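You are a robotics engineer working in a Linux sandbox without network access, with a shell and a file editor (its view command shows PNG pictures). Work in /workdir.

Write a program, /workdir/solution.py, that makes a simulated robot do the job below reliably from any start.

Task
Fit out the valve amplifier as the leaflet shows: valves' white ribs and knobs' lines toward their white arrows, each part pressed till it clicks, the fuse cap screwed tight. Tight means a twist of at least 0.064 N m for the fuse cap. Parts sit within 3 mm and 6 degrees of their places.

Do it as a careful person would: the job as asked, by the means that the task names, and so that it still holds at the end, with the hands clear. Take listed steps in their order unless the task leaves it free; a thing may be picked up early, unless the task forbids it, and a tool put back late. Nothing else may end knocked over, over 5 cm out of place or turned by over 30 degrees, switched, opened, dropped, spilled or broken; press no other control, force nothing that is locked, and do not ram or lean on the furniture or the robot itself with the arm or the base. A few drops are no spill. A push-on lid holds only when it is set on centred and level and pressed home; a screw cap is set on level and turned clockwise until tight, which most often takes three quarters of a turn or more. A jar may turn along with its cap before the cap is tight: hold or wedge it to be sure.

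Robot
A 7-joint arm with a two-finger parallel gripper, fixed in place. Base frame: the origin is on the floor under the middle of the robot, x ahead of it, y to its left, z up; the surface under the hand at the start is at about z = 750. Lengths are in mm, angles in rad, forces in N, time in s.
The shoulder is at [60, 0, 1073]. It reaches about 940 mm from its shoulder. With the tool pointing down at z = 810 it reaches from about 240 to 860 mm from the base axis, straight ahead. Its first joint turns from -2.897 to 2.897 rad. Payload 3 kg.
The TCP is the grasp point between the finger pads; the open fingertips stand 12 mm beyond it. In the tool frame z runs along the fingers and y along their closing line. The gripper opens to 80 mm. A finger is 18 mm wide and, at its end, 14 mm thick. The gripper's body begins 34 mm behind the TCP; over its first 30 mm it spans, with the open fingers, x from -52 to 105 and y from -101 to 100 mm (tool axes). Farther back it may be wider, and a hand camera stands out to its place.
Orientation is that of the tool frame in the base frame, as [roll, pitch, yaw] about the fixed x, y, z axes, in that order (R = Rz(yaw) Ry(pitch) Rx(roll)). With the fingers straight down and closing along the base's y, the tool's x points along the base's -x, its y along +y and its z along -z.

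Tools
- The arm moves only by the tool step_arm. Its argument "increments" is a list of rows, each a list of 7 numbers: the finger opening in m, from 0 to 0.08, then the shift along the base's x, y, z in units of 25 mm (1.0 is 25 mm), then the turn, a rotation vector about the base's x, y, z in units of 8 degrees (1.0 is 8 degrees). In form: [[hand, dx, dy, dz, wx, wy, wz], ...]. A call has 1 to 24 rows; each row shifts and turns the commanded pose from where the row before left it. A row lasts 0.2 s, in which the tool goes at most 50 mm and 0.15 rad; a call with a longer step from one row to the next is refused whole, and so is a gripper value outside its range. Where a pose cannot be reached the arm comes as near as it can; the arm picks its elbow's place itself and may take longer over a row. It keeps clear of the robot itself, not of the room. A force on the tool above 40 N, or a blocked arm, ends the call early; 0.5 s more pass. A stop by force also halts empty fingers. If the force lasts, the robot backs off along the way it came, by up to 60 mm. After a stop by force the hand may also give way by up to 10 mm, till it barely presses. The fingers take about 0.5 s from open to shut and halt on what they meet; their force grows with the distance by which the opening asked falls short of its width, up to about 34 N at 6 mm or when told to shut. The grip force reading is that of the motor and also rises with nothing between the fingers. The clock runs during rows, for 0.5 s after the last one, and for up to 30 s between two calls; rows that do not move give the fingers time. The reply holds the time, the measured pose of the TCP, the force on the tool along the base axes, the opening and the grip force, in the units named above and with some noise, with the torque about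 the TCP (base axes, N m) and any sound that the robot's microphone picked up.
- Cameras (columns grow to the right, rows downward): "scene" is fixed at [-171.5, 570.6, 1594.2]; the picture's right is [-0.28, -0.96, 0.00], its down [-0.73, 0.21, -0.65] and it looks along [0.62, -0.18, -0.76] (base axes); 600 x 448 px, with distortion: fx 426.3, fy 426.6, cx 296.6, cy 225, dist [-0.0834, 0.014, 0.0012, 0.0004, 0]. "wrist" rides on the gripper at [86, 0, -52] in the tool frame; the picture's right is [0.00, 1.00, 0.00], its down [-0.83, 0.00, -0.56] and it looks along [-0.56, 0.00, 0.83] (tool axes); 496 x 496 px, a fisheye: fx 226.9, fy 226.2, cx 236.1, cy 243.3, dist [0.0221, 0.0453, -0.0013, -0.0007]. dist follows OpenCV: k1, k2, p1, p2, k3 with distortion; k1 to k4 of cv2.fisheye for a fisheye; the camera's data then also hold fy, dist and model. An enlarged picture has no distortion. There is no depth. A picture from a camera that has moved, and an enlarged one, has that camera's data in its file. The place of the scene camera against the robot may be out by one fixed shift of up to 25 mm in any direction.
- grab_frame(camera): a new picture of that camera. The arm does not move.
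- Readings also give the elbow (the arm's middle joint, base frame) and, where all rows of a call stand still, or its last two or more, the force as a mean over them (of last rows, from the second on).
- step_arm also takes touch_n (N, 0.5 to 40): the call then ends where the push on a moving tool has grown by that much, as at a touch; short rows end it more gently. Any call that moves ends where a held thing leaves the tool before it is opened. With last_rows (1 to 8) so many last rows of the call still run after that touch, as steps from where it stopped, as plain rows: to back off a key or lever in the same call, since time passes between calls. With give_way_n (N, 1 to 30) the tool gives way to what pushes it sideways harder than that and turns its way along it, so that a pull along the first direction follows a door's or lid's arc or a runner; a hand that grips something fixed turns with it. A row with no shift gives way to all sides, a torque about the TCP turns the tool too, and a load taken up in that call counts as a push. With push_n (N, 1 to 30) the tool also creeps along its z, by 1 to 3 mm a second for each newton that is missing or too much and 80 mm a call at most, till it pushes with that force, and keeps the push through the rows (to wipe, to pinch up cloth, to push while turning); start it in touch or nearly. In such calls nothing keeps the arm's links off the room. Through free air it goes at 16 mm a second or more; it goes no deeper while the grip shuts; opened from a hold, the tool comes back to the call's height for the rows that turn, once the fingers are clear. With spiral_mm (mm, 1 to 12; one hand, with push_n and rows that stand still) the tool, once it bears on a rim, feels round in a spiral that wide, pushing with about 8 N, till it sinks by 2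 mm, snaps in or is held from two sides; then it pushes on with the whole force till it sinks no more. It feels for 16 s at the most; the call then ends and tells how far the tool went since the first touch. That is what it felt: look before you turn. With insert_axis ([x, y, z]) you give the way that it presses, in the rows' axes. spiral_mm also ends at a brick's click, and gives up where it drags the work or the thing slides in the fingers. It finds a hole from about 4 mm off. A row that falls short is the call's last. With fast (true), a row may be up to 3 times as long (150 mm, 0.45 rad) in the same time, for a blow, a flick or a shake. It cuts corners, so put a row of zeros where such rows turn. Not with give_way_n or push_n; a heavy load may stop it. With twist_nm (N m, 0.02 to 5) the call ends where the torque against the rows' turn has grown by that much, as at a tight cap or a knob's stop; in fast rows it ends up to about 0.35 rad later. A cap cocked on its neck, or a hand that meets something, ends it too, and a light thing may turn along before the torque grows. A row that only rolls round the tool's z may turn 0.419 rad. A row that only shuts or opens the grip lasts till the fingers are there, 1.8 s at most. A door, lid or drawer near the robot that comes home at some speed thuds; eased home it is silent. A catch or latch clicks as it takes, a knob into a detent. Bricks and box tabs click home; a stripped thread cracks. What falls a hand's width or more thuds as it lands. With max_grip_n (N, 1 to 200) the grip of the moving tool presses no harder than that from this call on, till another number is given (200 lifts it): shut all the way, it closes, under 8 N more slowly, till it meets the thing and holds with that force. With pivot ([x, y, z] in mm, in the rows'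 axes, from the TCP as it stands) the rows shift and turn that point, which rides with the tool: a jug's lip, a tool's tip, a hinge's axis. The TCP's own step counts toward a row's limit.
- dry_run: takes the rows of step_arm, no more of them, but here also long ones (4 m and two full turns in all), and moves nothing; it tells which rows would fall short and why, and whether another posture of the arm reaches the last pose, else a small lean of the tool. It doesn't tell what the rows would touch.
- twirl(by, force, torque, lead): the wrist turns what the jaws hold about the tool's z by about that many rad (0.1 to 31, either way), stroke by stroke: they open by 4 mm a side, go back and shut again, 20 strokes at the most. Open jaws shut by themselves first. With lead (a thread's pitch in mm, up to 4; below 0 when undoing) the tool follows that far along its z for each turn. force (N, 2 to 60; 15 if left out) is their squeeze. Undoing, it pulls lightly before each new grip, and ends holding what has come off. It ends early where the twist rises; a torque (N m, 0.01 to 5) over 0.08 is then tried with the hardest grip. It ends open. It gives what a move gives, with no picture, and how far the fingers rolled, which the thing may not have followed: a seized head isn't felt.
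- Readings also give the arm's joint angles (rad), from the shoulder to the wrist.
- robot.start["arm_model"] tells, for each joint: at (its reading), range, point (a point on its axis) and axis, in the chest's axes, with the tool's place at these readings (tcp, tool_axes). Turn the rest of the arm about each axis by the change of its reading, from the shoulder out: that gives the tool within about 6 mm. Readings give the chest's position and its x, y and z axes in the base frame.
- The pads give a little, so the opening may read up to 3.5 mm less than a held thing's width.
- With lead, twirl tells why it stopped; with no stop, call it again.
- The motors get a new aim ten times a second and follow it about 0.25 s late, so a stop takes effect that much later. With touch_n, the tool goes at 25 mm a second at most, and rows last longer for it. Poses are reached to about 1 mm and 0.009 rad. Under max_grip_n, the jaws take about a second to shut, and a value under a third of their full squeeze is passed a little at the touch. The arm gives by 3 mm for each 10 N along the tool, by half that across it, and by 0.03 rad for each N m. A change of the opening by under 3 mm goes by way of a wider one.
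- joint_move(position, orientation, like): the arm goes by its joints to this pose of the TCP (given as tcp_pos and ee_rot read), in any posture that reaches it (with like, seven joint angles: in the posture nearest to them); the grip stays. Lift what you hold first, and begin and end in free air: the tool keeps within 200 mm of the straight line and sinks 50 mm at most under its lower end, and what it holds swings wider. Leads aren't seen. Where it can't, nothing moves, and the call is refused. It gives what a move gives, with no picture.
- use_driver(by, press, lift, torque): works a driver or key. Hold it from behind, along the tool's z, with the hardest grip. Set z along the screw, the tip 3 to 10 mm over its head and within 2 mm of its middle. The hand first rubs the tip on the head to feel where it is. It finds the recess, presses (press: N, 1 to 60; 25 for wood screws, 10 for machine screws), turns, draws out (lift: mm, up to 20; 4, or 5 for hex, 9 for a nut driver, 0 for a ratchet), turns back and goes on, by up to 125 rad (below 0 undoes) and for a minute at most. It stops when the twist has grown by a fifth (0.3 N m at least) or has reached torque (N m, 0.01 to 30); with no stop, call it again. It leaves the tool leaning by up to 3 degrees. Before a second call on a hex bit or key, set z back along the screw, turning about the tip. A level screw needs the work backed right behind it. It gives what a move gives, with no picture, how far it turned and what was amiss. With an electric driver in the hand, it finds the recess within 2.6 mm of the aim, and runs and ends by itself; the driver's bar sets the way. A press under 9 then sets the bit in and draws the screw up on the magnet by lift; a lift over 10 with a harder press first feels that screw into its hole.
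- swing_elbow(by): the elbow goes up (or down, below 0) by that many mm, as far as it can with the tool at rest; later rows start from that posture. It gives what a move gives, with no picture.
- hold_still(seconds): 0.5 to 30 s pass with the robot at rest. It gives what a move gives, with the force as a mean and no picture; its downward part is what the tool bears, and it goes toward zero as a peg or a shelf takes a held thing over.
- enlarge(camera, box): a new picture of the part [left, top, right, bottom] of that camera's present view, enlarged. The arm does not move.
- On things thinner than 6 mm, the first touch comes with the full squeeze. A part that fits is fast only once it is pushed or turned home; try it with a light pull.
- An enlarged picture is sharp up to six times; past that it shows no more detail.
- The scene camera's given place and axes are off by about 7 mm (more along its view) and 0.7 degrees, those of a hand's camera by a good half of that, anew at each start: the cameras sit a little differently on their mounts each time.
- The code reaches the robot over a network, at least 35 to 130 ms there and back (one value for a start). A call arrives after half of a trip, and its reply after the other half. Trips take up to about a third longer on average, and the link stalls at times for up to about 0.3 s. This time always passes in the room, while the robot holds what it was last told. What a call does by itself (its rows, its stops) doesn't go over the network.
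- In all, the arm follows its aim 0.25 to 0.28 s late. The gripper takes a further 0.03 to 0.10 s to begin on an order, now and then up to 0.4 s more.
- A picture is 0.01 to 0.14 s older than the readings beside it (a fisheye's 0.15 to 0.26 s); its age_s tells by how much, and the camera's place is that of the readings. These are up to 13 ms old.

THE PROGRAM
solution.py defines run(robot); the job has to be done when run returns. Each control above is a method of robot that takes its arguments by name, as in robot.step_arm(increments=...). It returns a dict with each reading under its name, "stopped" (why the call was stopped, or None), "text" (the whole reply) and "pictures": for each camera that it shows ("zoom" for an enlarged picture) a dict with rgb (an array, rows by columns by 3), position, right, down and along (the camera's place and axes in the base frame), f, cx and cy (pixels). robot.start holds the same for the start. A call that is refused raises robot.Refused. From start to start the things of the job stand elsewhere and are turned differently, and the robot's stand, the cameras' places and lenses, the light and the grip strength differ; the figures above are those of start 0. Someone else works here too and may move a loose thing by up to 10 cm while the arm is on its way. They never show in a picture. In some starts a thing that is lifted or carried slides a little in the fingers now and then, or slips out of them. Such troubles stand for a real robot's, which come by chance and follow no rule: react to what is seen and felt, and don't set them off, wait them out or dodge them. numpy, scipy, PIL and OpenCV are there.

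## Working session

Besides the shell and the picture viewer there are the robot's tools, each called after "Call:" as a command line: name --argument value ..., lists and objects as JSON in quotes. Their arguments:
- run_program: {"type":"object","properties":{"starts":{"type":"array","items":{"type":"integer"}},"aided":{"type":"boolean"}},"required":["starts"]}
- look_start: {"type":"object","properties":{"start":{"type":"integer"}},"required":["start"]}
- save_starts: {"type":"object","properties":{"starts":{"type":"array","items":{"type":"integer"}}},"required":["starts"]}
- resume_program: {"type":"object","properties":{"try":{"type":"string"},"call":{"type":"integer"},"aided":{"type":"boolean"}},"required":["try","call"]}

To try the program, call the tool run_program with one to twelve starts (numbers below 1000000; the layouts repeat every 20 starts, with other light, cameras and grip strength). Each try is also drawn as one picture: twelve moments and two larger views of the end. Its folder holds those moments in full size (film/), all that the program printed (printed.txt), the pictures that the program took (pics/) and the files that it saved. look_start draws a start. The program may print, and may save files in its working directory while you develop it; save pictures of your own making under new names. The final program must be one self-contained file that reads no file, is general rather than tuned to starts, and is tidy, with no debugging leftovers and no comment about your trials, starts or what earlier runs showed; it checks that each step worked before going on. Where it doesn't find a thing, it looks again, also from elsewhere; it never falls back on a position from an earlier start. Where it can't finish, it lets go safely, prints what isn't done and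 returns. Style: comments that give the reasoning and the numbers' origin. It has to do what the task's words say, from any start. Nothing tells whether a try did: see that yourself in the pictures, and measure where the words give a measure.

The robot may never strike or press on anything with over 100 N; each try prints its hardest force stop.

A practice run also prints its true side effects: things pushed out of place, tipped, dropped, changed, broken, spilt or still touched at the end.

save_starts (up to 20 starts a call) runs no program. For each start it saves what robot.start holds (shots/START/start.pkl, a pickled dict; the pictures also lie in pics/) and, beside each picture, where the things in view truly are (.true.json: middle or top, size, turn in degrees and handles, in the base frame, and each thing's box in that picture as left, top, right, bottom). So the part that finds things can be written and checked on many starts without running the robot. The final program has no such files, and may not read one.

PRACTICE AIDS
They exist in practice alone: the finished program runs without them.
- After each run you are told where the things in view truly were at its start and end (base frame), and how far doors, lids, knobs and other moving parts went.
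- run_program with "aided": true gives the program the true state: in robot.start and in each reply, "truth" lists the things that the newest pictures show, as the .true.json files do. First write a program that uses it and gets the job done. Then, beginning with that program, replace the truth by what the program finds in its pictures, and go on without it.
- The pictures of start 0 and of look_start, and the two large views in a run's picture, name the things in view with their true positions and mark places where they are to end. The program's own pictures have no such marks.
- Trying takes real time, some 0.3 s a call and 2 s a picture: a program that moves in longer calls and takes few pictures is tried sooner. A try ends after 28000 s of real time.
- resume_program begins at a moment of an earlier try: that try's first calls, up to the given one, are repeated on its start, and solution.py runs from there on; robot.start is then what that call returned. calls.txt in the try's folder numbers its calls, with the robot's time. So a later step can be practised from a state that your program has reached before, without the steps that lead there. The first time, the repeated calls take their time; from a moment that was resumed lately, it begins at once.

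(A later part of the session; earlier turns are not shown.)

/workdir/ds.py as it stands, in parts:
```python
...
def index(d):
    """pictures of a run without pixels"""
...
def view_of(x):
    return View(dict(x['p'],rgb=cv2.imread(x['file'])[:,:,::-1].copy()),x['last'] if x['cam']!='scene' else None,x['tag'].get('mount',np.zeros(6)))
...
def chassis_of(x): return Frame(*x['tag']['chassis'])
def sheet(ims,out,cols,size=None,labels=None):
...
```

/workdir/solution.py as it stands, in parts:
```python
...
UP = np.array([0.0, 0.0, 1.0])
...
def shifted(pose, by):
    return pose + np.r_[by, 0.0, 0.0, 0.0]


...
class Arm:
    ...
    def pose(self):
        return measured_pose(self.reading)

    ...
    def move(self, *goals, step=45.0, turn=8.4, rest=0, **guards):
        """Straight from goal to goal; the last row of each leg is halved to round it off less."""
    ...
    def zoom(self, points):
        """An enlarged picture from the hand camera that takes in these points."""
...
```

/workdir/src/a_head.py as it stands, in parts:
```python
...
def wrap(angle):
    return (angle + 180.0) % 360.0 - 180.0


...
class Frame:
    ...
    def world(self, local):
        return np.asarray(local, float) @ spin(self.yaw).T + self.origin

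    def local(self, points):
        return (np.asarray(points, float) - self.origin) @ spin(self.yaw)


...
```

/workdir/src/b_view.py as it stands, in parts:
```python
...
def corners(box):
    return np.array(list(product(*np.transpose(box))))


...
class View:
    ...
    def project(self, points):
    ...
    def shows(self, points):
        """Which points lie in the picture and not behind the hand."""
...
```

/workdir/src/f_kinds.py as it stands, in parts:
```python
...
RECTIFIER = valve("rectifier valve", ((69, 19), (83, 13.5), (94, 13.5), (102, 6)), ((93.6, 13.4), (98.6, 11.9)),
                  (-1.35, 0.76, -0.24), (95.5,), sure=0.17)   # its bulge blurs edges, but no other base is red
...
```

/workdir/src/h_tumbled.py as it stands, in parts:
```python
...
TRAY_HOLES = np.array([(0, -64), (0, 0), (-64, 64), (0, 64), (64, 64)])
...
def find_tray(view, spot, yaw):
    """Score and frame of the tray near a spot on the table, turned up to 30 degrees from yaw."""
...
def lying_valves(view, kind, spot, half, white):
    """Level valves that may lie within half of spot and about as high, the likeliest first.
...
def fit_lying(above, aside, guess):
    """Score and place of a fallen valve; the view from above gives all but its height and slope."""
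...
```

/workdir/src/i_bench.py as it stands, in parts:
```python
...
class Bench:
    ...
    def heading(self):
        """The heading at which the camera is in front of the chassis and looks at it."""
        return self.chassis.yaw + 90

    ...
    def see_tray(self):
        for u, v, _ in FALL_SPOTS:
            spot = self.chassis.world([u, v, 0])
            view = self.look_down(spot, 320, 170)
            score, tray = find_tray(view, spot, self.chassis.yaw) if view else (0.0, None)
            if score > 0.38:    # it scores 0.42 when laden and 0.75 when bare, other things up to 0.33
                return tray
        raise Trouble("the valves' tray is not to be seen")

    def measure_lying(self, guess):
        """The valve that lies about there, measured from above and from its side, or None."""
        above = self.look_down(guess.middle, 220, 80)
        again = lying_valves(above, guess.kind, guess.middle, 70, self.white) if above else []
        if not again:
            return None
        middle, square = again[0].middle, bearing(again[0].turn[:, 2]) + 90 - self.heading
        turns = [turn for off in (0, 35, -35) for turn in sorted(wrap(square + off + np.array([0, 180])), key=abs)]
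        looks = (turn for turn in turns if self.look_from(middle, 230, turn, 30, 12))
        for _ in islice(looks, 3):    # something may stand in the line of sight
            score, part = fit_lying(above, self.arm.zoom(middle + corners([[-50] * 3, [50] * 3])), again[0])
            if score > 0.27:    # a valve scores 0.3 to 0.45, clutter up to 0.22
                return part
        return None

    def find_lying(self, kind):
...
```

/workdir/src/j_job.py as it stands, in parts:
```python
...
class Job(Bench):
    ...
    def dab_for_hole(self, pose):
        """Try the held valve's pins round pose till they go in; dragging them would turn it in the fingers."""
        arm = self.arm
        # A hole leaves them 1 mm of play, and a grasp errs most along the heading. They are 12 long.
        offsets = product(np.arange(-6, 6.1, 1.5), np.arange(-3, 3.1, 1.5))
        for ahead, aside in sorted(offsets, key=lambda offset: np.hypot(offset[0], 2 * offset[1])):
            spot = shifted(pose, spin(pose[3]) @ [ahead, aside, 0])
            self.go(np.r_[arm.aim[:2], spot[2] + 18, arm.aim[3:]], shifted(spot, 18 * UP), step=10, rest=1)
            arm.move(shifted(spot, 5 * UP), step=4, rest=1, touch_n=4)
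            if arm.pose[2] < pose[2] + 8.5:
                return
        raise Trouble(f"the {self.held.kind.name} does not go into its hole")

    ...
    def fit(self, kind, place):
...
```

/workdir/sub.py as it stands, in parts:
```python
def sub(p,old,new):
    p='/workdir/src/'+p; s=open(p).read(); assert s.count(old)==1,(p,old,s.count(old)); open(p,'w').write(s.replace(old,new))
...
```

```bash
cd /workdir && cat ds.py lib.py g5.py g6.py; for s in 450 434 439 436; do echo "== $s"; awk '/^DROP rect/{f=1} f' runs/040_start$s/x.txt | grep "LYING\|lying\|TRAY\|TROUBLE" | cut -c1-200 | head -14; done
```

```text
from lib import *
KINDS={k.name:k for k,_ in STEPS}
RUNS=sorted(glob.glob('/workdir/runs/02[0-2]_start*'))
def true_part(t):
    k=KINDS[t['name']]
    return Part(k,np.array([*t['centre'][:2],t['foot_top_z'][0]],float),spin(t['yaw']+(k.mark or 0.0)))
def index(d):
    """pictures of a run without pixels"""
    st=pickle.load(open(d+'/start.pkl','rb')); calls=pickle.load(open(d+'/calls.pkl','rb'))
    files=[f for f in sorted(glob.glob(d+'/pics/*.png'),key=lambda f:int(os.path.basename(f).split('_')[0])) if not os.path.basename(f).startswith('000_')]
    out=[]; last=st; k=0; truth=[]
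    for n,(name,kw,r,chain,tag) in enumerate(calls,1):
        if 'tcp_pos' in r: last={a:r[a] for a in ('tcp_pos','ee_rot','opening')}
        for cam,p in r['pictures'].items():
            if cam=='wrist' or 'white' in tag: truth=r.get('truth',[])
            if k<len(files): out.append(dict(run=os.path.basename(d),n=n,p=p,last=last,truth=truth,tag=tag,what=tag.get('what'),file=files[k],cam=cam,chain=chain))
            k+=1
    return out
def all_pics(runs=None):
    if runs: return [x for d in runs for x in index(d)]
    if not os.path.exists('/workdir/idx.pkl'): pickle.dump([x for d in RUNS for x in index(d)],open('/workdir/idx.pkl','wb'))
    return pickle.load(open('/workdir/idx.pkl','rb'))
def view_of(x):
    return View(dict(x['p'],rgb=cv2.imread(x['file'])[:,:,::-1].copy()),x['last'] if x['cam']!='scene' else None,x['tag'].get('mount',np.zeros(6)))
def part_of(x):
    n,f,t=x['tag']['part']; return Part(KINDS[n],f.copy(),t.copy())
def chassis_of(x): return Frame(*x['tag']['chassis'])
def sheet(ims,out,cols,size=None,labels=None):
    ims=[np.clip(i,0,255).astype(np.uint8) for i in ims]
    if size: ims=[cv2.resize(i,(size,size*i.shape[0]//i.shape[1]),interpolation=cv2.INTER_AREA) for i in ims]
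    h=max(i.shape[0] for i in ims); w=max(i.shape[1] for i in ims); rows=-(-len(ims)//cols)
    M=np.zeros((rows*h,cols*w,3),np.uint8)
    for k,i in enumerate(ims):
        i=np.ascontiguousarray(i if i.ndim==3 else np.dstack([i]*3))
        if labels: cv2.putText(i,str(labels[k]),(3,12),0,0.42,(0,255,0),1)
        M[k//cols*h:k//cols*h+i.shape[0],k%cols*w:k%cols*w+i.shape[1]]=i
    cv2.imwrite(out,M[:,:,::-1])
import glob, pickle, json, sys, time
exec(''.join(open(f).read() for f in sorted(glob.glob('/workdir/src/[a-y]_*.py'))))
np.set_printoptions(precision=2,suppress=True,linewidth=200)
def start_truth(s):
    T={}
    for c in('scene','wrist'):
        for t in json.load(open(f'/workdir/shots/{s}/pics/000_{c}.true.json'))['things']:
            T[(t['name'],tuple(t['centre']))]=t
    return list(T.values())
import os
def load_run(d):
    """start reading, list of (call no, View, truth, tag, chain)"""
    st=pickle.load(open(d+'/start.pkl','rb')); calls=pickle.load(open(d+'/calls.pkl','rb'))
    files=[f for f in sorted(glob.glob(d+'/pics/*.png'),key=lambda f:int(os.path.basename(f).split('_')[0])) if not os.path.basename(f).startswith('000_')]
    out=[]; last=st; k=0
    for n,(name,kw,r,chain,tag) in enumerate(calls,1):
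        if 'tcp_pos' in r: last=r
        for cam,p in r['pictures'].items():
            p=dict(p,rgb=cv2.imread(files[k])[:,:,::-1].copy()); k+=1
            out.append(dict(n=n,view=View(p,last if cam!='scene' else None),truth=r.get('truth',[]),tag=tag,chain=chain,file=files[k-1],cam=cam))
    return st,out
from ds import *
X=pickle.load(open('idx6.pkl','rb'))
ims=[];lab=[]
for run in ('420','429','431','421'):
    xs=[x for x in X if x['run'].endswith(run) and 'see_tray' in x['chain']][:3]
    for x in xs:
        v=view_of(x); ch=chassis_of(x); s,t=find_tray(v,x['tag']['spot'],ch.yaw)
        print(run,ch.local(x['tag']['spot']).round(),round(s,2),ch.local(t.origin).round(),round(wrap(t.yaw-ch.yaw)))
        if len(ims)<8 and x in xs[:2]: ims.append(v.rgb); lab.append(f'{run} {s:.2f}')
sheet(ims,'/tmp/a.png',4,size=400,labels=lab)
from ds import *
X=pickle.load(open('idx6.pkl','rb'))
ims=[];lab=[]
for run,kind in (('421',RECTIFIER),('424',OUTPUT),('428',RECTIFIER),('423',RECTIFIER)):
    xs=[x for x in X if x['run'].endswith(run) and 'measure_lying' in x['chain']][:9]
    n=0
    for x in xs:
        v=view_of(x); ch=chassis_of(x); W=x['tag']['white']
        if 'look_down' in x['chain']:
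            above=v; again=lying_valves(v,kind,x['tag']['spot'],70,W); s=f'{run} above {len(again)}'
            print(run,'above',v.pose.round(),[(ch.local(a.middle).round(),round(bearing(a.turn[:,2]))) for a in again])
        else:
            sc,p=fit_lying(above,v,again[0]); s=f'{run} side {sc:.2f}'; print('    ',v.pose.round(),round(sc,2),ch.local(p.middle).round(),p.turn[:,2])
        if n<6: ims.append(v.rgb); lab.append(s); n+=1
    while n<6: ims.append(np.zeros((496,496,3))); lab.append(''); n+=1
sheet(ims,'/tmp/a.png',6,size=280,labels=lab)
== 450
!!TROUBLE the rectifier valve has left the fingers
!!lying [('rec', [275.0, -94.0, 38.0], 85)]
TRAY [ 316.5  -103.58    0.  ] 18.0
LYING [267.53 -82.88  18.  ] None
!!TROUBLE no rectifier valve is to be seen
!!lying [('rec', [275.0, -94.0, 38.0], 85)]
TRAY [ 316.5  -103.58    0.  ] 18.0
LYING [267.53 -82.88  18.  ] None
!!TROUBLE no rectifier valve is to be seen
!!lying [('rec', [275.0, -94.0, 38.0], 85)]
TRAY [ 316.5  -103.58    0.  ] 18.0
LYING [267.53 -82.88  18.  ] None
!!TROUBLE no rectifier valve is to be seen
!!lying [('rec', [275.0, -94.0, 38.0], 85)]
== 434
!!TROUBLE the rectifier valve has left the fingers
!!lying [('rec', [181.0, 104.0, 26.0], 108)]
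TRAY [290.62   0.2    0.  ] 7.5
!!TROUBLE no rectifier valve is to be seen
!!lying [('rec', [181.0, 104.0, 26.0], 108)]
TRAY [290.62   0.2    0.  ] 7.5
!!TROUBLE no rectifier valve is to be seen
!!lying [('rec', [181.0, 104.0, 26.0], 108)]
TRAY [290.64  -1.92   0.  ] 6.0
!!TROUBLE no rectifier valve is to be seen
!!lying [('rec', [181.0, 104.0, 26.0], 108)]
== 439
!!TROUBLE the rectifier valve has left the fingers
!!lying [('rec', [179.0, 19.0, 18.0], 85), ('out', [282.0, 67.0, 35.0], 91)]
TRAY [308.2    3.51   0.  ] 10.5
LYING [183.91  16.79  28.  ] None
LYING [179.87  23.02  18.  ] None
!!TROUBLE no rectifier valve is to be seen
!!lying [('rec', [179.0, 19.0, 18.0], 85), ('out', [282.0, 67.0, 35.0], 91)]
TRAY [308.2    3.51   0.  ] 10.5
LYING [183.92  14.79  28.  ] None
LYING [181.99  22.31  18.  ] None
!!TROUBLE no rectifier valve is to be seen
!!lying [('rec', [179.0, 19.0, 18.0], 85), ('out', [282.0, 67.0, 35.0], 91)]
TRAY [308.2    3.51   0.  ] 10.5
LYING [183.92  13.79  28.  ] None
== 436
!!TROUBLE the rectifier valve has left the fingers
!!lying [('rec', [310.0, 167.0, 23.0], 102)]
TRAY [293.52 -76.09   0.  ] 4.5
LYING [304.01 179.24  18.  ] None
!!TROUBLE no rectifier valve is to be seen
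!!lying [('rec', [310.0, 167.0, 23.0], 102)]
TRAY [292.39 -77.08   0.  ] 4.5
LYING [304.01 179.24  18.  ] None
!!TROUBLE no rectifier valve is to be seen
!!lying [('rec', [310.0, 167.0, 23.0], 102)]
TRAY [293.52 -76.09   0.  ] 4.5
LYING [304.53 178.39  18.  ] None
!!TROUBLE no rectifier valve is to be seen
!!lying [('rec', [310.0, 167.0, 23.0], 102)]
```

```bash
cd /workdir && cat > g8.py <<'E'
from ds import *
ims=[];lab=[]
for run in ('450','439','436','434'):
    X=index(f'/workdir/runs/040_start{run}')
    # pictures after the rectifier's drop
    xs=[x for x in X if x['tag'].get('fitted')==6 and x['cam']!='scene' and ('find_lying' in x['chain'] or 'measure_lying' in x['chain'])]
    n=0
    for x in xs[:16]:
        v=view_of(x); ch=chassis_of(x); W=x['tag']['white']
        T=[t for t in x['truth'] if t['name']=='rectifier valve']
        if not T or not v.shows(np.array([T[0]['centre']],float)).all(): continue
        c=np.array(T[0]['centre'],float)
        if 'look_down' in x['chain']:
            g=lying_valves(v,RECTIFIER,x['tag']['spot'],150 if x['what']=='search' else 70,W)
            s=f"{run} {x['what']} {len(g)}"
            print(run,x['n'],x['what'],ch.local(x['tag']['spot']).round(),[(ch.local(a.middle).round().tolist()) for a in g],'true',ch.local(c).round())
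            above,again=v,g
        else:
            sc,p=fit_lying(above,v,again[0]); s=f'{run} side {sc:.2f}'; print('    ',round(sc,2),ch.local(p.middle).round(),p.turn[:,2])
        if n<5:
            px=v.project(c[None])[0]; im=v.rgb.copy().astype(np.uint8); cv2.circle(im,(int(px[0]),int(px[1])),60,(0,255,0),1)
            ims.append(im); lab.append(s); n+=1
    while n<5: ims.append(np.zeros((496,496,3))); lab.append(''); n+=1
sheet(ims,'/tmp/a.png',5,size=330,labels=lab)
E
timeout 550 python3 g8.py
```

```text
450 471 search [310. -35.  28.] [] true [275. -94.  38.]
450 474 search [ 110. -150.   18.] [] true [275. -94.  38.]
450 483 search [ 400. -130.   18.] [[268.0, -83.0, 18.0]] true [275. -94.  38.]
450 486 near [268. -83.  18.] [[281.0, -85.0, 18.0]] true [275. -94.  38.]
     0.13 [273. -94.  48.] [-0.88 -0.37 -0.31]
     0.13 [274. -93.  39.] [-0.91 -0.38 -0.15]
     0.18 [275. -92.  32.] [-0.92 -0.38 -0.15]
450 566 search [310. -35.  28.] [] true [275. -94.  38.]
450 569 search [ 110. -150.   18.] [] true [275. -94.  38.]
439 424 search [310. -35.  28.] [[184.0, 17.0, 28.0]] true [179.  19.  18.]
439 427 near [184.  17.  28.] [[186.0, 20.0, 28.0]] true [179.  19.  18.]
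     0.16 [185.  42.  -4.] [-0.63 -0.61  0.49]
     0.23 [181.  18.  22.] [-0.72 -0.69 -0.06]
     0.21 [184.  36.  13.] [-0.64 -0.62  0.45]
439 442 search [ 60. -10.  72.] [[169.0, 9.0, 72.0]] true [179.  19.  18.]
439 445 search [300. 130.  18.] [[180.0, 23.0, 18.0]] true [179.  19.  18.]
439 448 near [180.  23.  18.] [[186.0, 23.0, 18.0]] true [179.  19.  18.]
     0.17 [185.  40. -11.] [-0.64 -0.6   0.48]
     0.2 [183.  18.  31.] [-0.72 -0.66 -0.22]
     0.16 [187.  32.  33.] [-0.64 -0.61  0.47]
439 460 search [ 400. -130.   18.] [] true [179.  19.  18.]
439 463 search [ 60. 160.  18.] [] true [179.  19.  18.]
436 472 search [ 60. -10.  72.] [] true [310. 167.  23.]
436 475 search [300. 130.  18.] [[304.0, 179.0, 18.0]] true [310. 167.  23.]
436 562 search [ 60. -10.  72.] [] true [310. 167.  23.]
436 565 search [300. 130.  18.] [[304.0, 179.0, 18.0]] true [310. 167.  23.]
434 233 search [310. -35.  28.] [] true [181. 104.  26.]
434 239 search [ 60. -10.  72.] [] true [181. 104.  26.]
434 242 search [300. 130.  18.] [] true [181. 104.  26.]
434 248 search [ 60. 160.  18.] [] true [181. 104.  26.]
434 254 search [-100.  -10.   72.] [] true [181. 104.  26.]
434 323 search [310. -35.  28.] [] true [181. 104.  26.]
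434 329 search [ 60. -10.  72.] [] true [181. 104.  26.]
434 332 search [300. 130.  18.] [] true [181. 104.  26.]
434 338 search [ 60. 160.  18.] [] true [181. 104.  26.]
```

View /tmp/a.png

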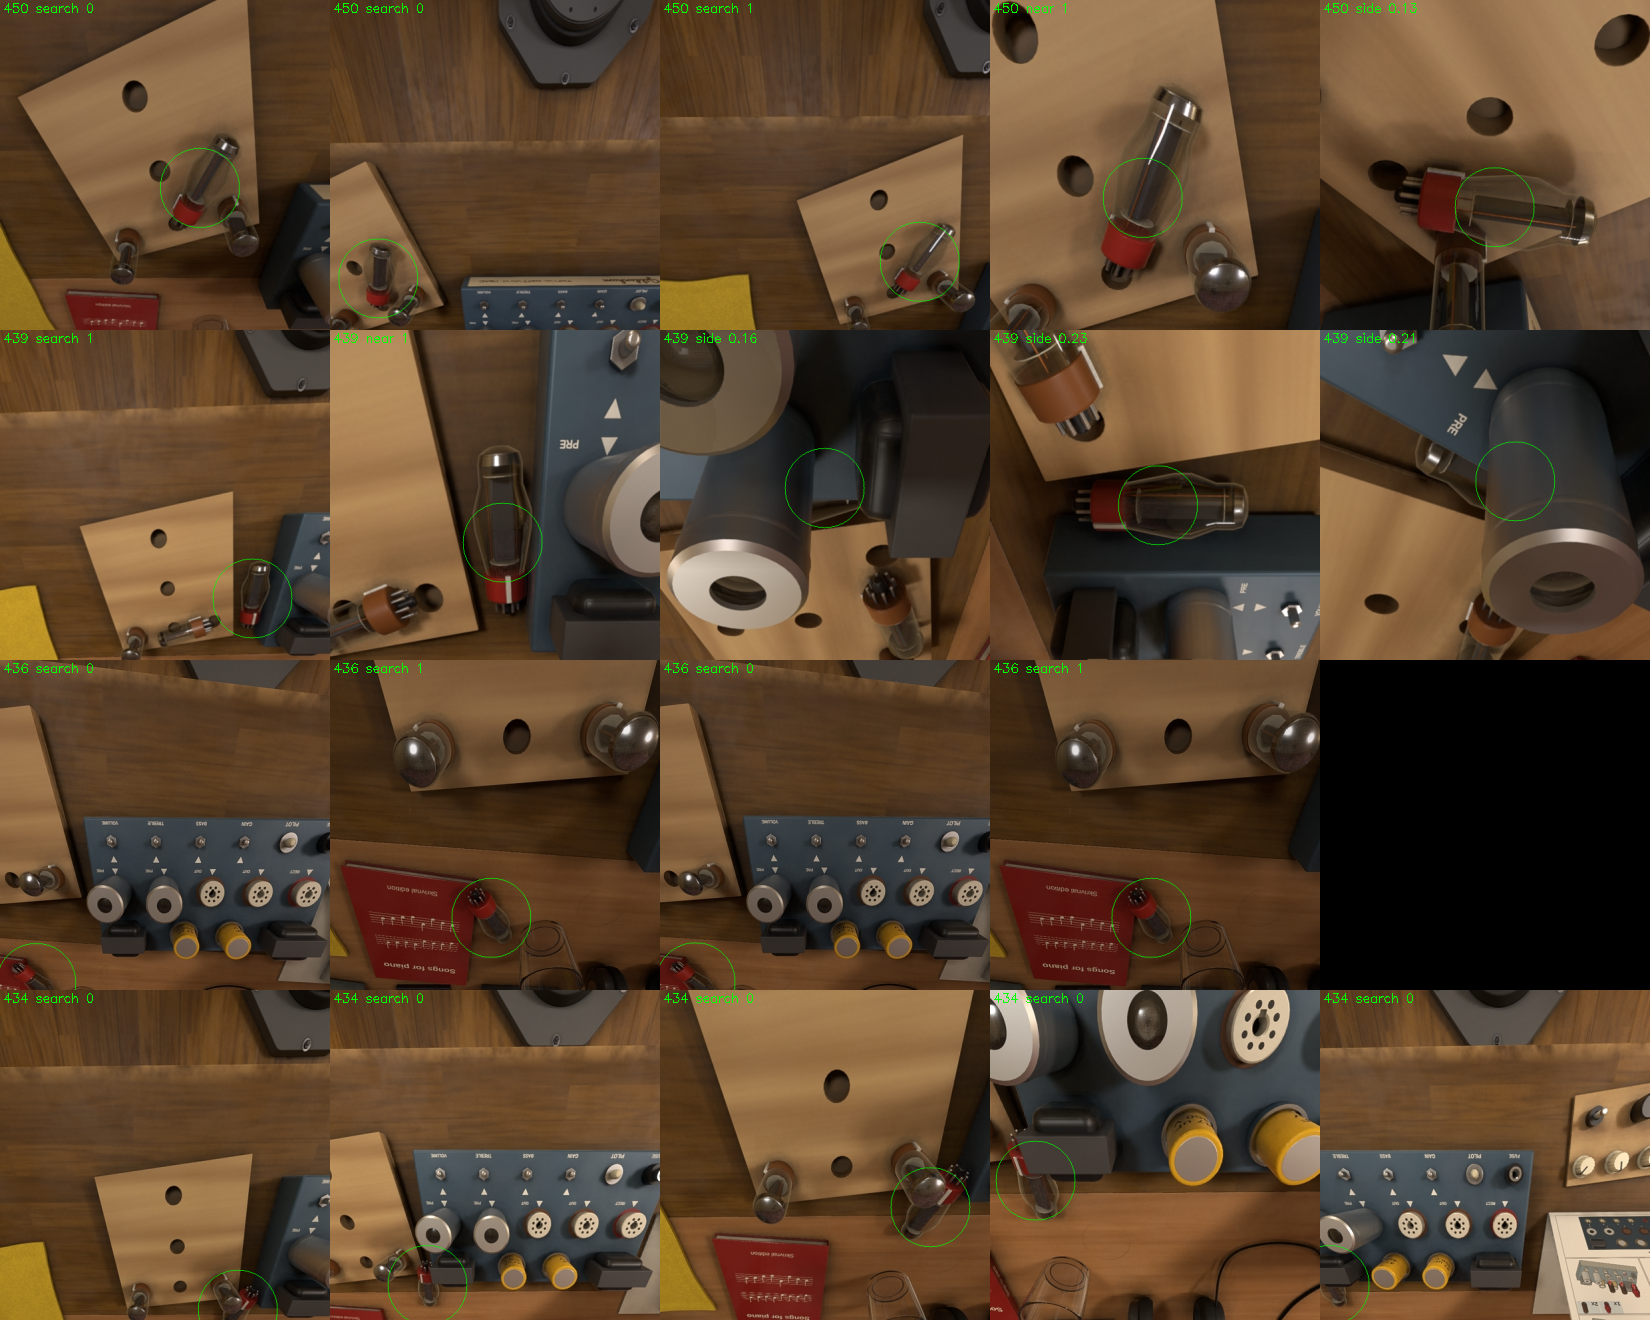

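```bash
cd /workdir && cat > g9.py <<'E'
from ds import *
ims=[];lab=[]
for run in ('451','432','435','440','437'):
    X=index(f'/workdir/runs/040_start{run}')
    xs=[x for x in X if 'see_tray' in x['chain']][:(7 if run=='451' else 1)]
    for x in xs:
        v=view_of(x); ch=chassis_of(x); s,t=find_tray(v,x['tag']['spot'],ch.yaw)
        holes=t.world(np.c_[TRAY_HOLES,np.zeros(5)])
        gaps=[round(np.linalg.norm((holes-f)[:,:2],axis=1).min(),1) for n,f in x['tag']['loose'] if n.endswith('valve')]
        print(run,ch.local(x['tag']['spot']).round(),round(s,2),ch.local(t.origin).round(),round(wrap(t.yaw-ch.yaw)),gaps)
        if len(ims)<2: ims.append(v.rgb); lab.append(f'{run} {s:.2f}')
sheet(ims,'/tmp/a.png',2,size=400,labels=lab)
E
timeout 550 python3 g9.py
```

```text
451 [310. -35.   0.] 0.37 [309. -46.   0.] 6 [np.float64(0.5), np.float64(0.3), np.float64(0.6)]
451 [ 110. -150.    0.] 0.29 [ 316. -109.    0.] 10 [np.float64(63.3), np.float64(58.8), np.float64(68.7)]
451 [ 60. -10.   0.] 0.26 [300. -31.   0.] 6 [np.float64(18.5), np.float64(17.8), np.float64(17.7)]
451 [300. 130.   0.] 0.24 [262. -51.   0.] 6 [np.float64(17.1), np.float64(46.5), np.float64(17.9)]
451 [ 400. -130.    0.] 0.36 [309. -47.   0.] 6 [np.float64(0.8), np.float64(1.6), np.float64(1.8)]
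451 [ 60. 160.   0.] 0.26 [189. 200.   0.] -2 [np.float64(165.3), np.float64(210.1), np.float64(134.9)]
451 [-120. -150.    0.] 0.33 [-69.   6.   0.] 0 [np.float64(311.4), np.float64(372.9), np.float64(249.5)]
432 [310. -35.   0.] 0.44 [295. -58.   0.] 0 [np.float64(0.7), np.float64(1.4), np.float64(5.6)]
435 [310. -35.   0.] 0.67 [323. -44.   0.] -20 [np.float64(0.6), np.float64(1.2)]
440 [310. -35.   0.] 0.47 [321. -95.   0.] 14 [np.float64(0.3), np.float64(0.9), np.float64(1.6)]
437 [310. -35.   0.] 0.41 [314. -54.   0.] 6 [np.float64(0.7), np.float64(1.0), np.float64(0.6)]
```

```bash
cd /workdir && cat > ed1.py <<'E'
from sub import *
sub('src/i_bench.py', '''            score, tray = find_tray(view, spot, self.chassis.yaw) if view else (0.0, None)
            if score > 0.38:    # it scores 0.42 when laden and 0.75 when bare, other things up to 0.33
                return tray
''', '''            if view is None:
                continue
            score, tray = find_tray(view, spot, self.chassis.yaw)
            laden = sum(np.linalg.norm(TRAY_HOLES - tray.local(part.foot)[:2], axis=1).min() < 4 for part in self.loose)
            # Bare it scores 0.75 and other things up to 0.33. Valves hide some of it, but vouch for its holes.
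            if score + 0.05 * laden > 0.4:
                return tray
''')
sub('src/i_bench.py', '''        for _ in islice(looks, 3):    # something may stand in the line of sight
            score, part = fit_lying(above, self.arm.zoom(middle + corners([[-50] * 3, [50] * 3])), again[0])
            if score > 0.27:    # a valve scores 0.3 to 0.45, clutter up to 0.22
                return part
        return None
''', '''        best = (guess.kind.sure, None)
        for _ in islice(looks, 3):    # something may stand in the line of sight
            aside = self.arm.zoom(middle + corners([[-50] * 3, [50] * 3]))
            best = max(best, fit_lying(above, aside, again[0]), key=lambda fit: fit[0])
            if best[0] > 0.3:    # in full view a valve scores 0.3 to 0.45
                break
        return best[1]
''')
sub('src/j_job.py', '''        # A hole leaves them 1 mm of play, and a grasp errs most along the heading. They are 12 long.
''', '''        # A hole leaves them 1 mm of play, and a grasp errs most along the heading. On the tray's
        # top they stop the tool 10 above pose, in a hole 2 at the most.
''')
sub('src/j_job.py', '''            arm.move(shifted(spot, 5 * UP), step=4, rest=1, touch_n=4)
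            if arm.pose[2] < pose[2] + 8.5:
''', '''            arm.move(shifted(spot, 3 * UP), step=4, rest=1, touch_n=4)
            if arm.pose[2] < pose[2] + 6:
''')
E
cat sub.py; python3 ed1.py && ./build.sh && awk 'length>120{print FILENAME": "FNR}' solution.py; cat src/b_view.py src/d_chassis.py src/e_leaflet.py
```

```text
def sub(p,old,new):
    p='/workdir/src/'+p; s=open(p).read(); assert s.count(old)==1,(p,old,s.count(old)); open(p,'w').write(s.replace(old,new))
def span(p,a,b):
    s=open('/workdir/src/'+p).read(); i=s.index(a); return s[i:s.index(b,i)]


# ---------------------------------------------------------------- the hand's shape

def hand_boxes(opening):
    """Boxes that enclose the hand, as (low corner, high corner) in tool axes.

    The spans are the robot's data; the split into boxes was measured in scene pictures.
    """
    boxes = [((-21, -102, -115), (21, 102, -34)),    # body
             ((-52, -18, -88), (-21, 18, -42)),      # plug on its back
             ((21, -17, -100), (108, 17, -46)),      # camera and bracket
             ((-50, -50, -300), (50, 50, -108))]     # wrist
    half = opening / 2
    for inner, outer, back, front in ((0, 15, -6, 12), (0, 21, -16, -6), (3, 27, -34, -16)):
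        boxes.append(((-10, half + inner, back), (10, half + outer, front)))
        boxes.append(((-10, -half - outer, back), (10, -half - inner, front)))
    return np.array(boxes, float)


def corners(box):
    return np.array(list(product(*np.transpose(box))))


# ---------------------------------------------------------------- pictures

def measured_pose(reading):
    turn = Rotation.from_euler("xyz", reading["ee_rot"]).as_matrix()
    return pose_from(np.array(reading["tcp_pos"], float), turn)


def read_at(image, pixels):
    """Interpolated values of an image at an array of (column, row)."""
    flat = np.clip(pixels, -5, 2000).astype(np.float32).reshape(-1, 2)
    # remap takes at most 32767 columns, so the pixels go in as rows of 1024.
    rows = np.pad(flat, ((0, -len(flat) % 1024), (0, 0))).reshape(-1, 1024, 2)
    values = cv2.remap(image, rows, None, cv2.INTER_LINEAR, borderMode=cv2.BORDER_REPLICATE)
    return values.reshape(-1, *image.shape[2:])[:len(flat)].reshape(pixels.shape[:-1] + image.shape[2:])


def doubled(x, y):
    """Directions with their angle doubled, so that opposite ones are the same."""
    return np.stack([x * x - y * y, 2 * x * y], -1)


def edge_map(rgb, blur):
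    """The doubled direction across the edge at each pixel, times a strength from 0 to 1.

    A step of a quarter in brightness gives about half the strength, whatever the light.
    """
    image = cv2.GaussianBlur(np.log(rgb + 10), (0, 0), blur)
    x, y = (cv2.Sobel(image, -1, *order, scale=blur / 8) for order in ((1, 0), (0, 1)))
    size = np.sqrt((x * x + y * y).sum(-1, keepdims=True))
    return doubled(x, y).sum(-2) / ((size + 1e-4) * (size + 0.12))


class View:
    """A picture and the geometry to project points of the room into it."""

    def __init__(self, picture, reading=None, mount=np.zeros(6)):
        self.picture = picture
        self.rgb = np.asarray(picture["rgb"], np.float32)
        self.pose = None if reading is None else measured_pose(reading)
        self.opening = None if reading is None else reading["opening"]
        self.edge_maps = {}
        self.remount(mount)

    def remount(self, mount):
        """Apply how the camera really sits: a shift and a rotation vector in its own axes."""
        given = np.array([self.picture[k] for k in ("right", "down", "along")], float)
        self.centre = np.asarray(self.picture["position"], float) + mount[:3] @ given
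        self.axes = Rotation.from_rotvec(mount[3:]).as_matrix() @ given

    def project(self, points):
        picture = self.picture
        x, y, z = np.moveaxis((np.asarray(points, float) - self.centre) @ self.axes.T, -1, 0)
        if picture.get("model") == "fisheye":
            radius = np.maximum(np.hypot(x, y), 1e-9)
            theta = np.arctan2(radius, z)
            bent = theta * np.polyval([*picture["dist"][::-1], 1.0], np.minimum(theta, 1.4) ** 2)
            x, y = x * bent / radius, y * bent / radius
        else:
            x, y = x / np.maximum(z, 1e-3), y / np.maximum(z, 1e-3)
            if picture.get("dist") is not None:
                k1, k2, p1, p2, k3 = picture["dist"]
                r2 = np.minimum(x * x + y * y, 1.5)
                gain = np.polyval([k3, k2, k1, 1.0], r2)
                x, y = (x * gain + 2 * p1 * x * y + p2 * (r2 + 2 * x * x),
                        y * gain + 2 * p2 * x * y + p1 * (r2 + 2 * y * y))
        return np.stack([picture["cx"] + picture["f"] * x,
                         picture["cy"] + (picture.get("fy") or picture["f"]) * y], -1)

    def sample(self, points, image=None):
        """What the picture (or a map of its size) holds at these points."""
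        return read_at(self.rgb if image is None else image, self.project(points))

    def scale(self, point):
        """The size of a pixel at this point."""
        side = np.cross(point - self.centre, self.axes[1])
        return 1.0 / np.linalg.norm(self.project(point + unit(side)) - self.project(point))

    def edges(self, blur):
        """The edge map for a blur in pixels, taken in steps of a half octave so that maps get reused."""
        blur = 2 ** (round(2 * np.log2(max(blur, 1.0))) / 2)
        if blur not in self.edge_maps:
            self.edge_maps[blur] = edge_map(self.rgb, blur)
        return self.edge_maps[blur]

    def shows(self, points):
        """Which points lie in the picture and not behind the hand."""
        points = np.asarray(points, float)
        pixels = self.project(points)
        height, width = self.rgb.shape[:2]
        seen = ((pixels > 2) & (pixels < [width - 3, height - 3])).all(-1)
        if self.picture.get("model") == "fisheye":   # its picture ends in a circle
            seen &= np.linalg.norm(pixels - [self.picture["cx"], self.picture["cy"]], axis=-1) < 0.53 * width
        if self.pose is not None:
            tool = axes(self.pose)
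            eye = (self.centre - self.pose[:3]) @ tool
            rays = (points - self.centre) @ tool + 1e-9
            for low, high in np.delete(hand_boxes(self.opening), [1, 2, 3], 0):
                near, far = (low - eye) / rays, (high - eye) / rays
                enter, leave = np.minimum(near, far).max(-1), np.maximum(near, far).min(-1)
                seen &= (enter > leave) | (enter > 1) | (leave < 0)
        return seen


def blueness(rgb):
    return np.log((rgb[..., 2] + 8) / (rgb[..., 0] + 8))


def lightness(rgb):
    return np.log(rgb.mean(-1) + 8)


# ---------------------------------------------------------------- the chassis

# Its frame lies on the table under its middle, u to the right and v to the back as seen from
# the front. The measures come from calibrated close pictures and from touching.
TABLE_Z = 750.0          # as given; the calibration checks it
DECK = 53.5
SOCKET_TOP = 69.5
SOCKETS = np.array([[u, -4.0, SOCKET_TOP] for u in (-128, -64, 0, 64, 128)])
PIN_HOLES = 8.73 * toward(22.5 + 45.0 * np.arange(8))     # eight dark dots in each white socket
HOLDER, PILOT = (-136.0, -61.0), (-88.0, -61.0)
SHAFTS = [(u, -61.0) for u in (-34.0, 20.0, 74.0, 128.0)]
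CUPS = [(-34.0, 54.0), (34.0, 54.0)]
TRANSFORMERS = [((-154, 34), (-80, 80)), ((89, 34), (150, 80))]


def turned_match(image, seen, draw, yaws, scale):
    """Correlate a drawing, turned to each yaw, with a top view. Returns score, pixel, yaw.

    draw(points) gives the drawing's value and weight at points of its own frame.
    """
    reach = np.arange(-204.0, 204.1, scale)
    seen = seen.astype(np.float32)
    image = np.where(seen > 0, image - np.median(image[seen > 0]), 0).astype(np.float32)
    best = (-1.0, None, None)
    for yaw in yaws:
        value, weight = (a.astype(np.float32) for a in draw(grid(reach, reach) @ spin(yaw)))

        def total(picture, kernel):
            return cv2.filter2D(picture, -1, kernel, borderType=cv2.BORDER_CONSTANT)

        count = np.maximum(total(seen, weight), 1.0)
        mean_i, mean_t = total(image, weight) / count, total(seen, weight * value) / count
        spread_i = np.maximum(total(image ** 2, weight) / count - mean_i ** 2, 0) + 0.01
        spread_t = np.maximum(total(seen, weight * value ** 2) / count - mean_t ** 2, 0) + 0.01
        score = (total(image, weight * value) / count - mean_i * mean_t) / np.sqrt(spread_i * spread_t)
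        score *= np.sqrt(count / weight.sum())     # a half-hidden match counts for less
        pixel = np.unravel_index(score.argmax(), score.shape)
        if score[pixel] > best[0]:
            best = (float(score[pixel]), pixel, yaw)
    return best


def draw_deck(points):
    u, v = np.abs(points[..., 0]), np.abs(points[..., 1])
    return (u < 160) & (v < 85), (u < 180) & (v < 105)


def draw_fittings(points):
    def near(places, radius):
        return np.any([np.linalg.norm(points[..., :2] - p[:2], axis=-1) < radius for p in places], 0)
    value = near(SOCKETS, 16) - 0.4 * near(np.array(CUPS), 19)
    return value, near(SOCKETS, 27) | near(np.array(CUPS), 30) | near(-np.array(CUPS), 30)


def spot_chassis(view):
    """Score and rough frame of the one large blue rectangle within the arm's reach."""
    points = grid(np.arange(-400.0, 1000, 6), np.arange(-1000.0, 1000, 6), TABLE_Z + DECK)
    seen = view.shows(points) & (np.linalg.norm(points - view.centre, axis=-1) < 1500)
    if seen.sum() < 1000:
        return 0.0, None
    # The deck is 0.3 to 0.45 bluer than the whitest things in view, grey metal about 0.1.
    light = lightness(view.rgb)
    blue = blueness(cv2.GaussianBlur(view.rgb, (0, 0), 1.0))
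    blue -= np.median(blue[light > np.percentile(light, 97)])
    blue = view.sample(points, np.clip((blue - 0.15) / 0.2, 0, 1))
    score, pixel, yaw = turned_match(blue, seen, draw_deck, range(0, 180, 10), 6.0)
    origin = points[pixel] - DECK * UP
    return score, Frame(origin, yaw if toward(yaw + 90) @ origin > 0 else yaw - 180)


def find_sockets(view, rough):
    """Score and frame from the row of white sockets; the dark cups tell back from front."""
    span = np.arange(-260.0, 260, 2)
    points = rough.world(grid(span, span, SOCKET_TOP))
    light = view.sample(points, cv2.GaussianBlur(lightness(view.rgb), (0, 0), 0.8))
    yaws = np.r_[np.arange(-20, 21, 2), np.arange(160, 201, 2)]
    score, pixel, yaw = turned_match(light, view.shows(points), draw_fittings, yaws, 2.0)
    return score, Frame(points[pixel] - SOCKET_TOP * UP, wrap(rough.yaw + yaw))


def pin_holes(view, chassis, sockets, search):
    """(point in the chassis frame, pixel) of the pin holes seen in these sockets."""
    scale, found = 0.25, []
    span = np.arange(-13.0, 13.01, scale)
    patch = grid(span, span)
    radius = np.linalg.norm(patch, axis=-1)
    dots = np.min(np.linalg.norm(patch[:, :, None] - PIN_HOLES, axis=-1), -1) < 1.6
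    drawing = ndimage.gaussian_filter(np.where(radius < 4, 0.4, 1.0 - dots), 0.4 / scale).astype(np.float32)
    span = np.arange(-13.0 - search, 13.01 + search, scale)
    for socket in sockets:
        local = socket + grid(span, span)
        points = chassis.world(local)
        if not view.shows(chassis.world(socket)):
            continue
        grey = view.sample(points).mean(-1)
        match = cv2.matchTemplate(grey, drawing, cv2.TM_CCOEFF_NORMED, mask=(radius < 13).astype(np.float32))
        _, score, _, (column, row) = cv2.minMaxLoc(np.nan_to_num(match, posinf=0, neginf=0))
        if score < 0.6:
            continue
        middle = local[row + len(drawing) // 2, column + len(drawing) // 2]
        for hole in PIN_HOLES:
            place = middle + hole
            for _ in range(3):   # the middle of the darkness within 2.9 mm, the gap to the next hole
                inside = np.linalg.norm(local - place, axis=-1) < 2.9
                white, black = np.percentile(grey[inside], 85), grey[inside].min()
                weight = np.maximum(0.75 * white + 0.25 * black - grey[inside], 0) + 1e-6
                place = weight @ local[inside] / weight.sum()
            if black < 0.75 * white and view.shows(chassis.world(place)):
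                found.append((socket + hole, view.project(chassis.world(place))))
    return found


PLACE_ONLY, WITH_MOUNT, WITH_HEIGHT = 3, 9, 10    # how many of x, y, yaw, mount (six) and z are fitted


def fit_chassis(sightings, chassis, mount, free):
    """Fit the chassis frame, and the camera's mount if that is free, to pin holes.

    sightings holds (view, pin holes). Returns frame, mount and the typical miss in mm.
    """
    sightings = [(view, *map(np.array, zip(*holes))) for view, holes in sightings if holes]
    start = np.r_[chassis.origin[:2], chassis.yaw, mount, chassis.origin[2]]

    def unpack(values):
        full = np.r_[values, start[free:]]
        return Frame(full[[0, 1, 9]], full[2]), full[3:9]

    def misses(values):
        frame, mounted = unpack(values)
        out = []
        for view, local, pixels in sightings:
            view.remount(mounted)
            points = frame.world(local)
            mm_per_pixel = (points - view.centre) @ view.axes[2] / view.picture["f"]
            out.append((view.project(points) - pixels) * mm_per_pixel[:, None])
        return np.concatenate(out).ravel()

    values = least_squares(misses, start[:free], loss="soft_l1", f_scale=0.15, x_scale="jac").x
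    return *unpack(values), float(np.median(np.abs(misses(values))))


# ---------------------------------------------------------------- the leaflet

# An A3 sheet on a stand, measured in pictures: it leans back by 30 degrees. It is by far the
# tallest thing near the work, so the hand has to know where it stands. Its frame lies on the
# table under the middle of its lower edge.
SHEET_HALF_WIDTH, SHEET_LOW, SHEET_HIGH, SHEET_LEAN = 211.0, 4.0, 308.0, np.radians(30.0)


def on_sheet(across, up):
    across, up = np.broadcast_arrays(across, up)
    return np.stack([across, up * np.sin(SHEET_LEAN), up * np.cos(SHEET_LEAN)], -1).reshape(-1, 3)


def sheet_border(inset):
    across, up = np.linspace(-190, 190, 16), np.linspace(25, 285, 14)
    side = SHEET_HALF_WIDTH - inset
    return np.vstack([on_sheet(across, SHEET_LOW + inset), on_sheet(across, SHEET_HIGH - inset),
                      on_sheet(side, up), on_sheet(-side, up)])


def climb(score, start, steps, halvings):
    """Hill climbing on a shrinking grid; score rates rows of candidates."""
    best, steps = np.array(start, float), np.array(steps, float)
    moves = np.array(list(product((0, -1, 1), repeat=len(best))))
    for _ in range(40):
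        values = score(best + moves * steps)
        pick = values.argmax()
        best = best + moves[pick] * steps
        if pick == 0:
            steps, halvings = steps / 2, halvings - 1
        if halvings < 0:
            break
    return best, float(values[pick])


def find_leaflet(views, chassis, near=None):
    """Score (0 to 1) and frame of the sheet, by its white margin against the darker room."""
    # Wood has little blue, so paper stands out most in that channel.
    maps = [np.log(cv2.GaussianBlur(view.rgb[..., 2], (0, 0), 0.8) + 8) for view in views]

    def score(places, inset):
        turn = np.radians(places[:, 2:3])

        def place(local):
            x, y, z = local.T
            return np.stack([places[:, :1] + x * np.cos(turn) - y * np.sin(turn),
                             places[:, 1:2] + x * np.sin(turn) + y * np.cos(turn),
                             chassis.origin[2] + z + 0 * turn], -1)

        inner, outer = place(sheet_border(inset)), place(sheet_border(-inset))
        total = 0.0
        for view, blue in zip(views, maps):
            paper = np.clip(view.sample(inner, blue) - np.percentile(blue, 95) + 1.0, 0, 0.5) / 0.5
            step = np.clip(view.sample(inner, blue) - view.sample(outer, blue), -0.3, 0.9) / 0.9
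            total = total + (paper * step * view.shows(outer)).mean(1)
        return total / len(views)

    if near is None:
        spots = chassis.world(grid(np.arange(-700, 701, 20), np.arange(-220, 241, 20))).reshape(-1, 3)
        places = np.array([[x, y, chassis.yaw + turn] for x, y, _ in spots for turn in range(-32, 33, 8)])
        places = places[np.argsort(-score(places, 16.0))[:5]]
    else:
        places = [[*near.origin[:2], near.yaw]]
    fits = []
    for place in places:
        for inset in (12.0, 6.0, 3.0):
            place, value = climb(lambda rows: score(rows, inset), place, [inset, inset, inset / 4], 2)
        fits.append((value, Frame(np.r_[place[:2], chassis.origin[2]], place[2])))
    return max(fits, key=lambda fit: fit[0])Traceback (most recent call last):
  File "/workdir/ed1.py", line 2, in <module>
    sub('src/i_bench.py', '''            score, tray = find_tray(view, spot, self.chassis.yaw) if view else (0.0, None)
    ~~~^^^^^^^^^^^^^^^^^^^^^^^^^^^^^^^^^^^^^^^^^^^^^^^^^^^^^^^^^^^^^^^^^^^^^^^^^^^^^^^^^^^^^^^^^^^^^^^^^^^^^^^^^^^^^^^^
                if score > 0.38:    # it scores 0.42 when laden and 0.75 when bare, other things up to 0.33
                ^^^^^^^^^^^^^^^^^^^^^^^^^^^^^^^^^^^^^^^^^^^^^^^^^^^^^^^^^^^^^^^^^^^^^^^^^^^^^^^^^^^^^^^^^^^
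    ...<7 lines>...
                    return tray
                    ^^^^^^^^^^^
    ''')
    ^^^^
  File "/workdir/sub.py", line 2, in sub
    p='/workdir/src/'+p; s=open(p).read(); assert s.count(old)==1,(p,old,s.count(old)); open(p,'w').write(s.replace(old,new))
                           ~~~~^^^
FileNotFoundError: [Errno 2] No such file or directory: '/workdir/src/src/i_bench.py'
```

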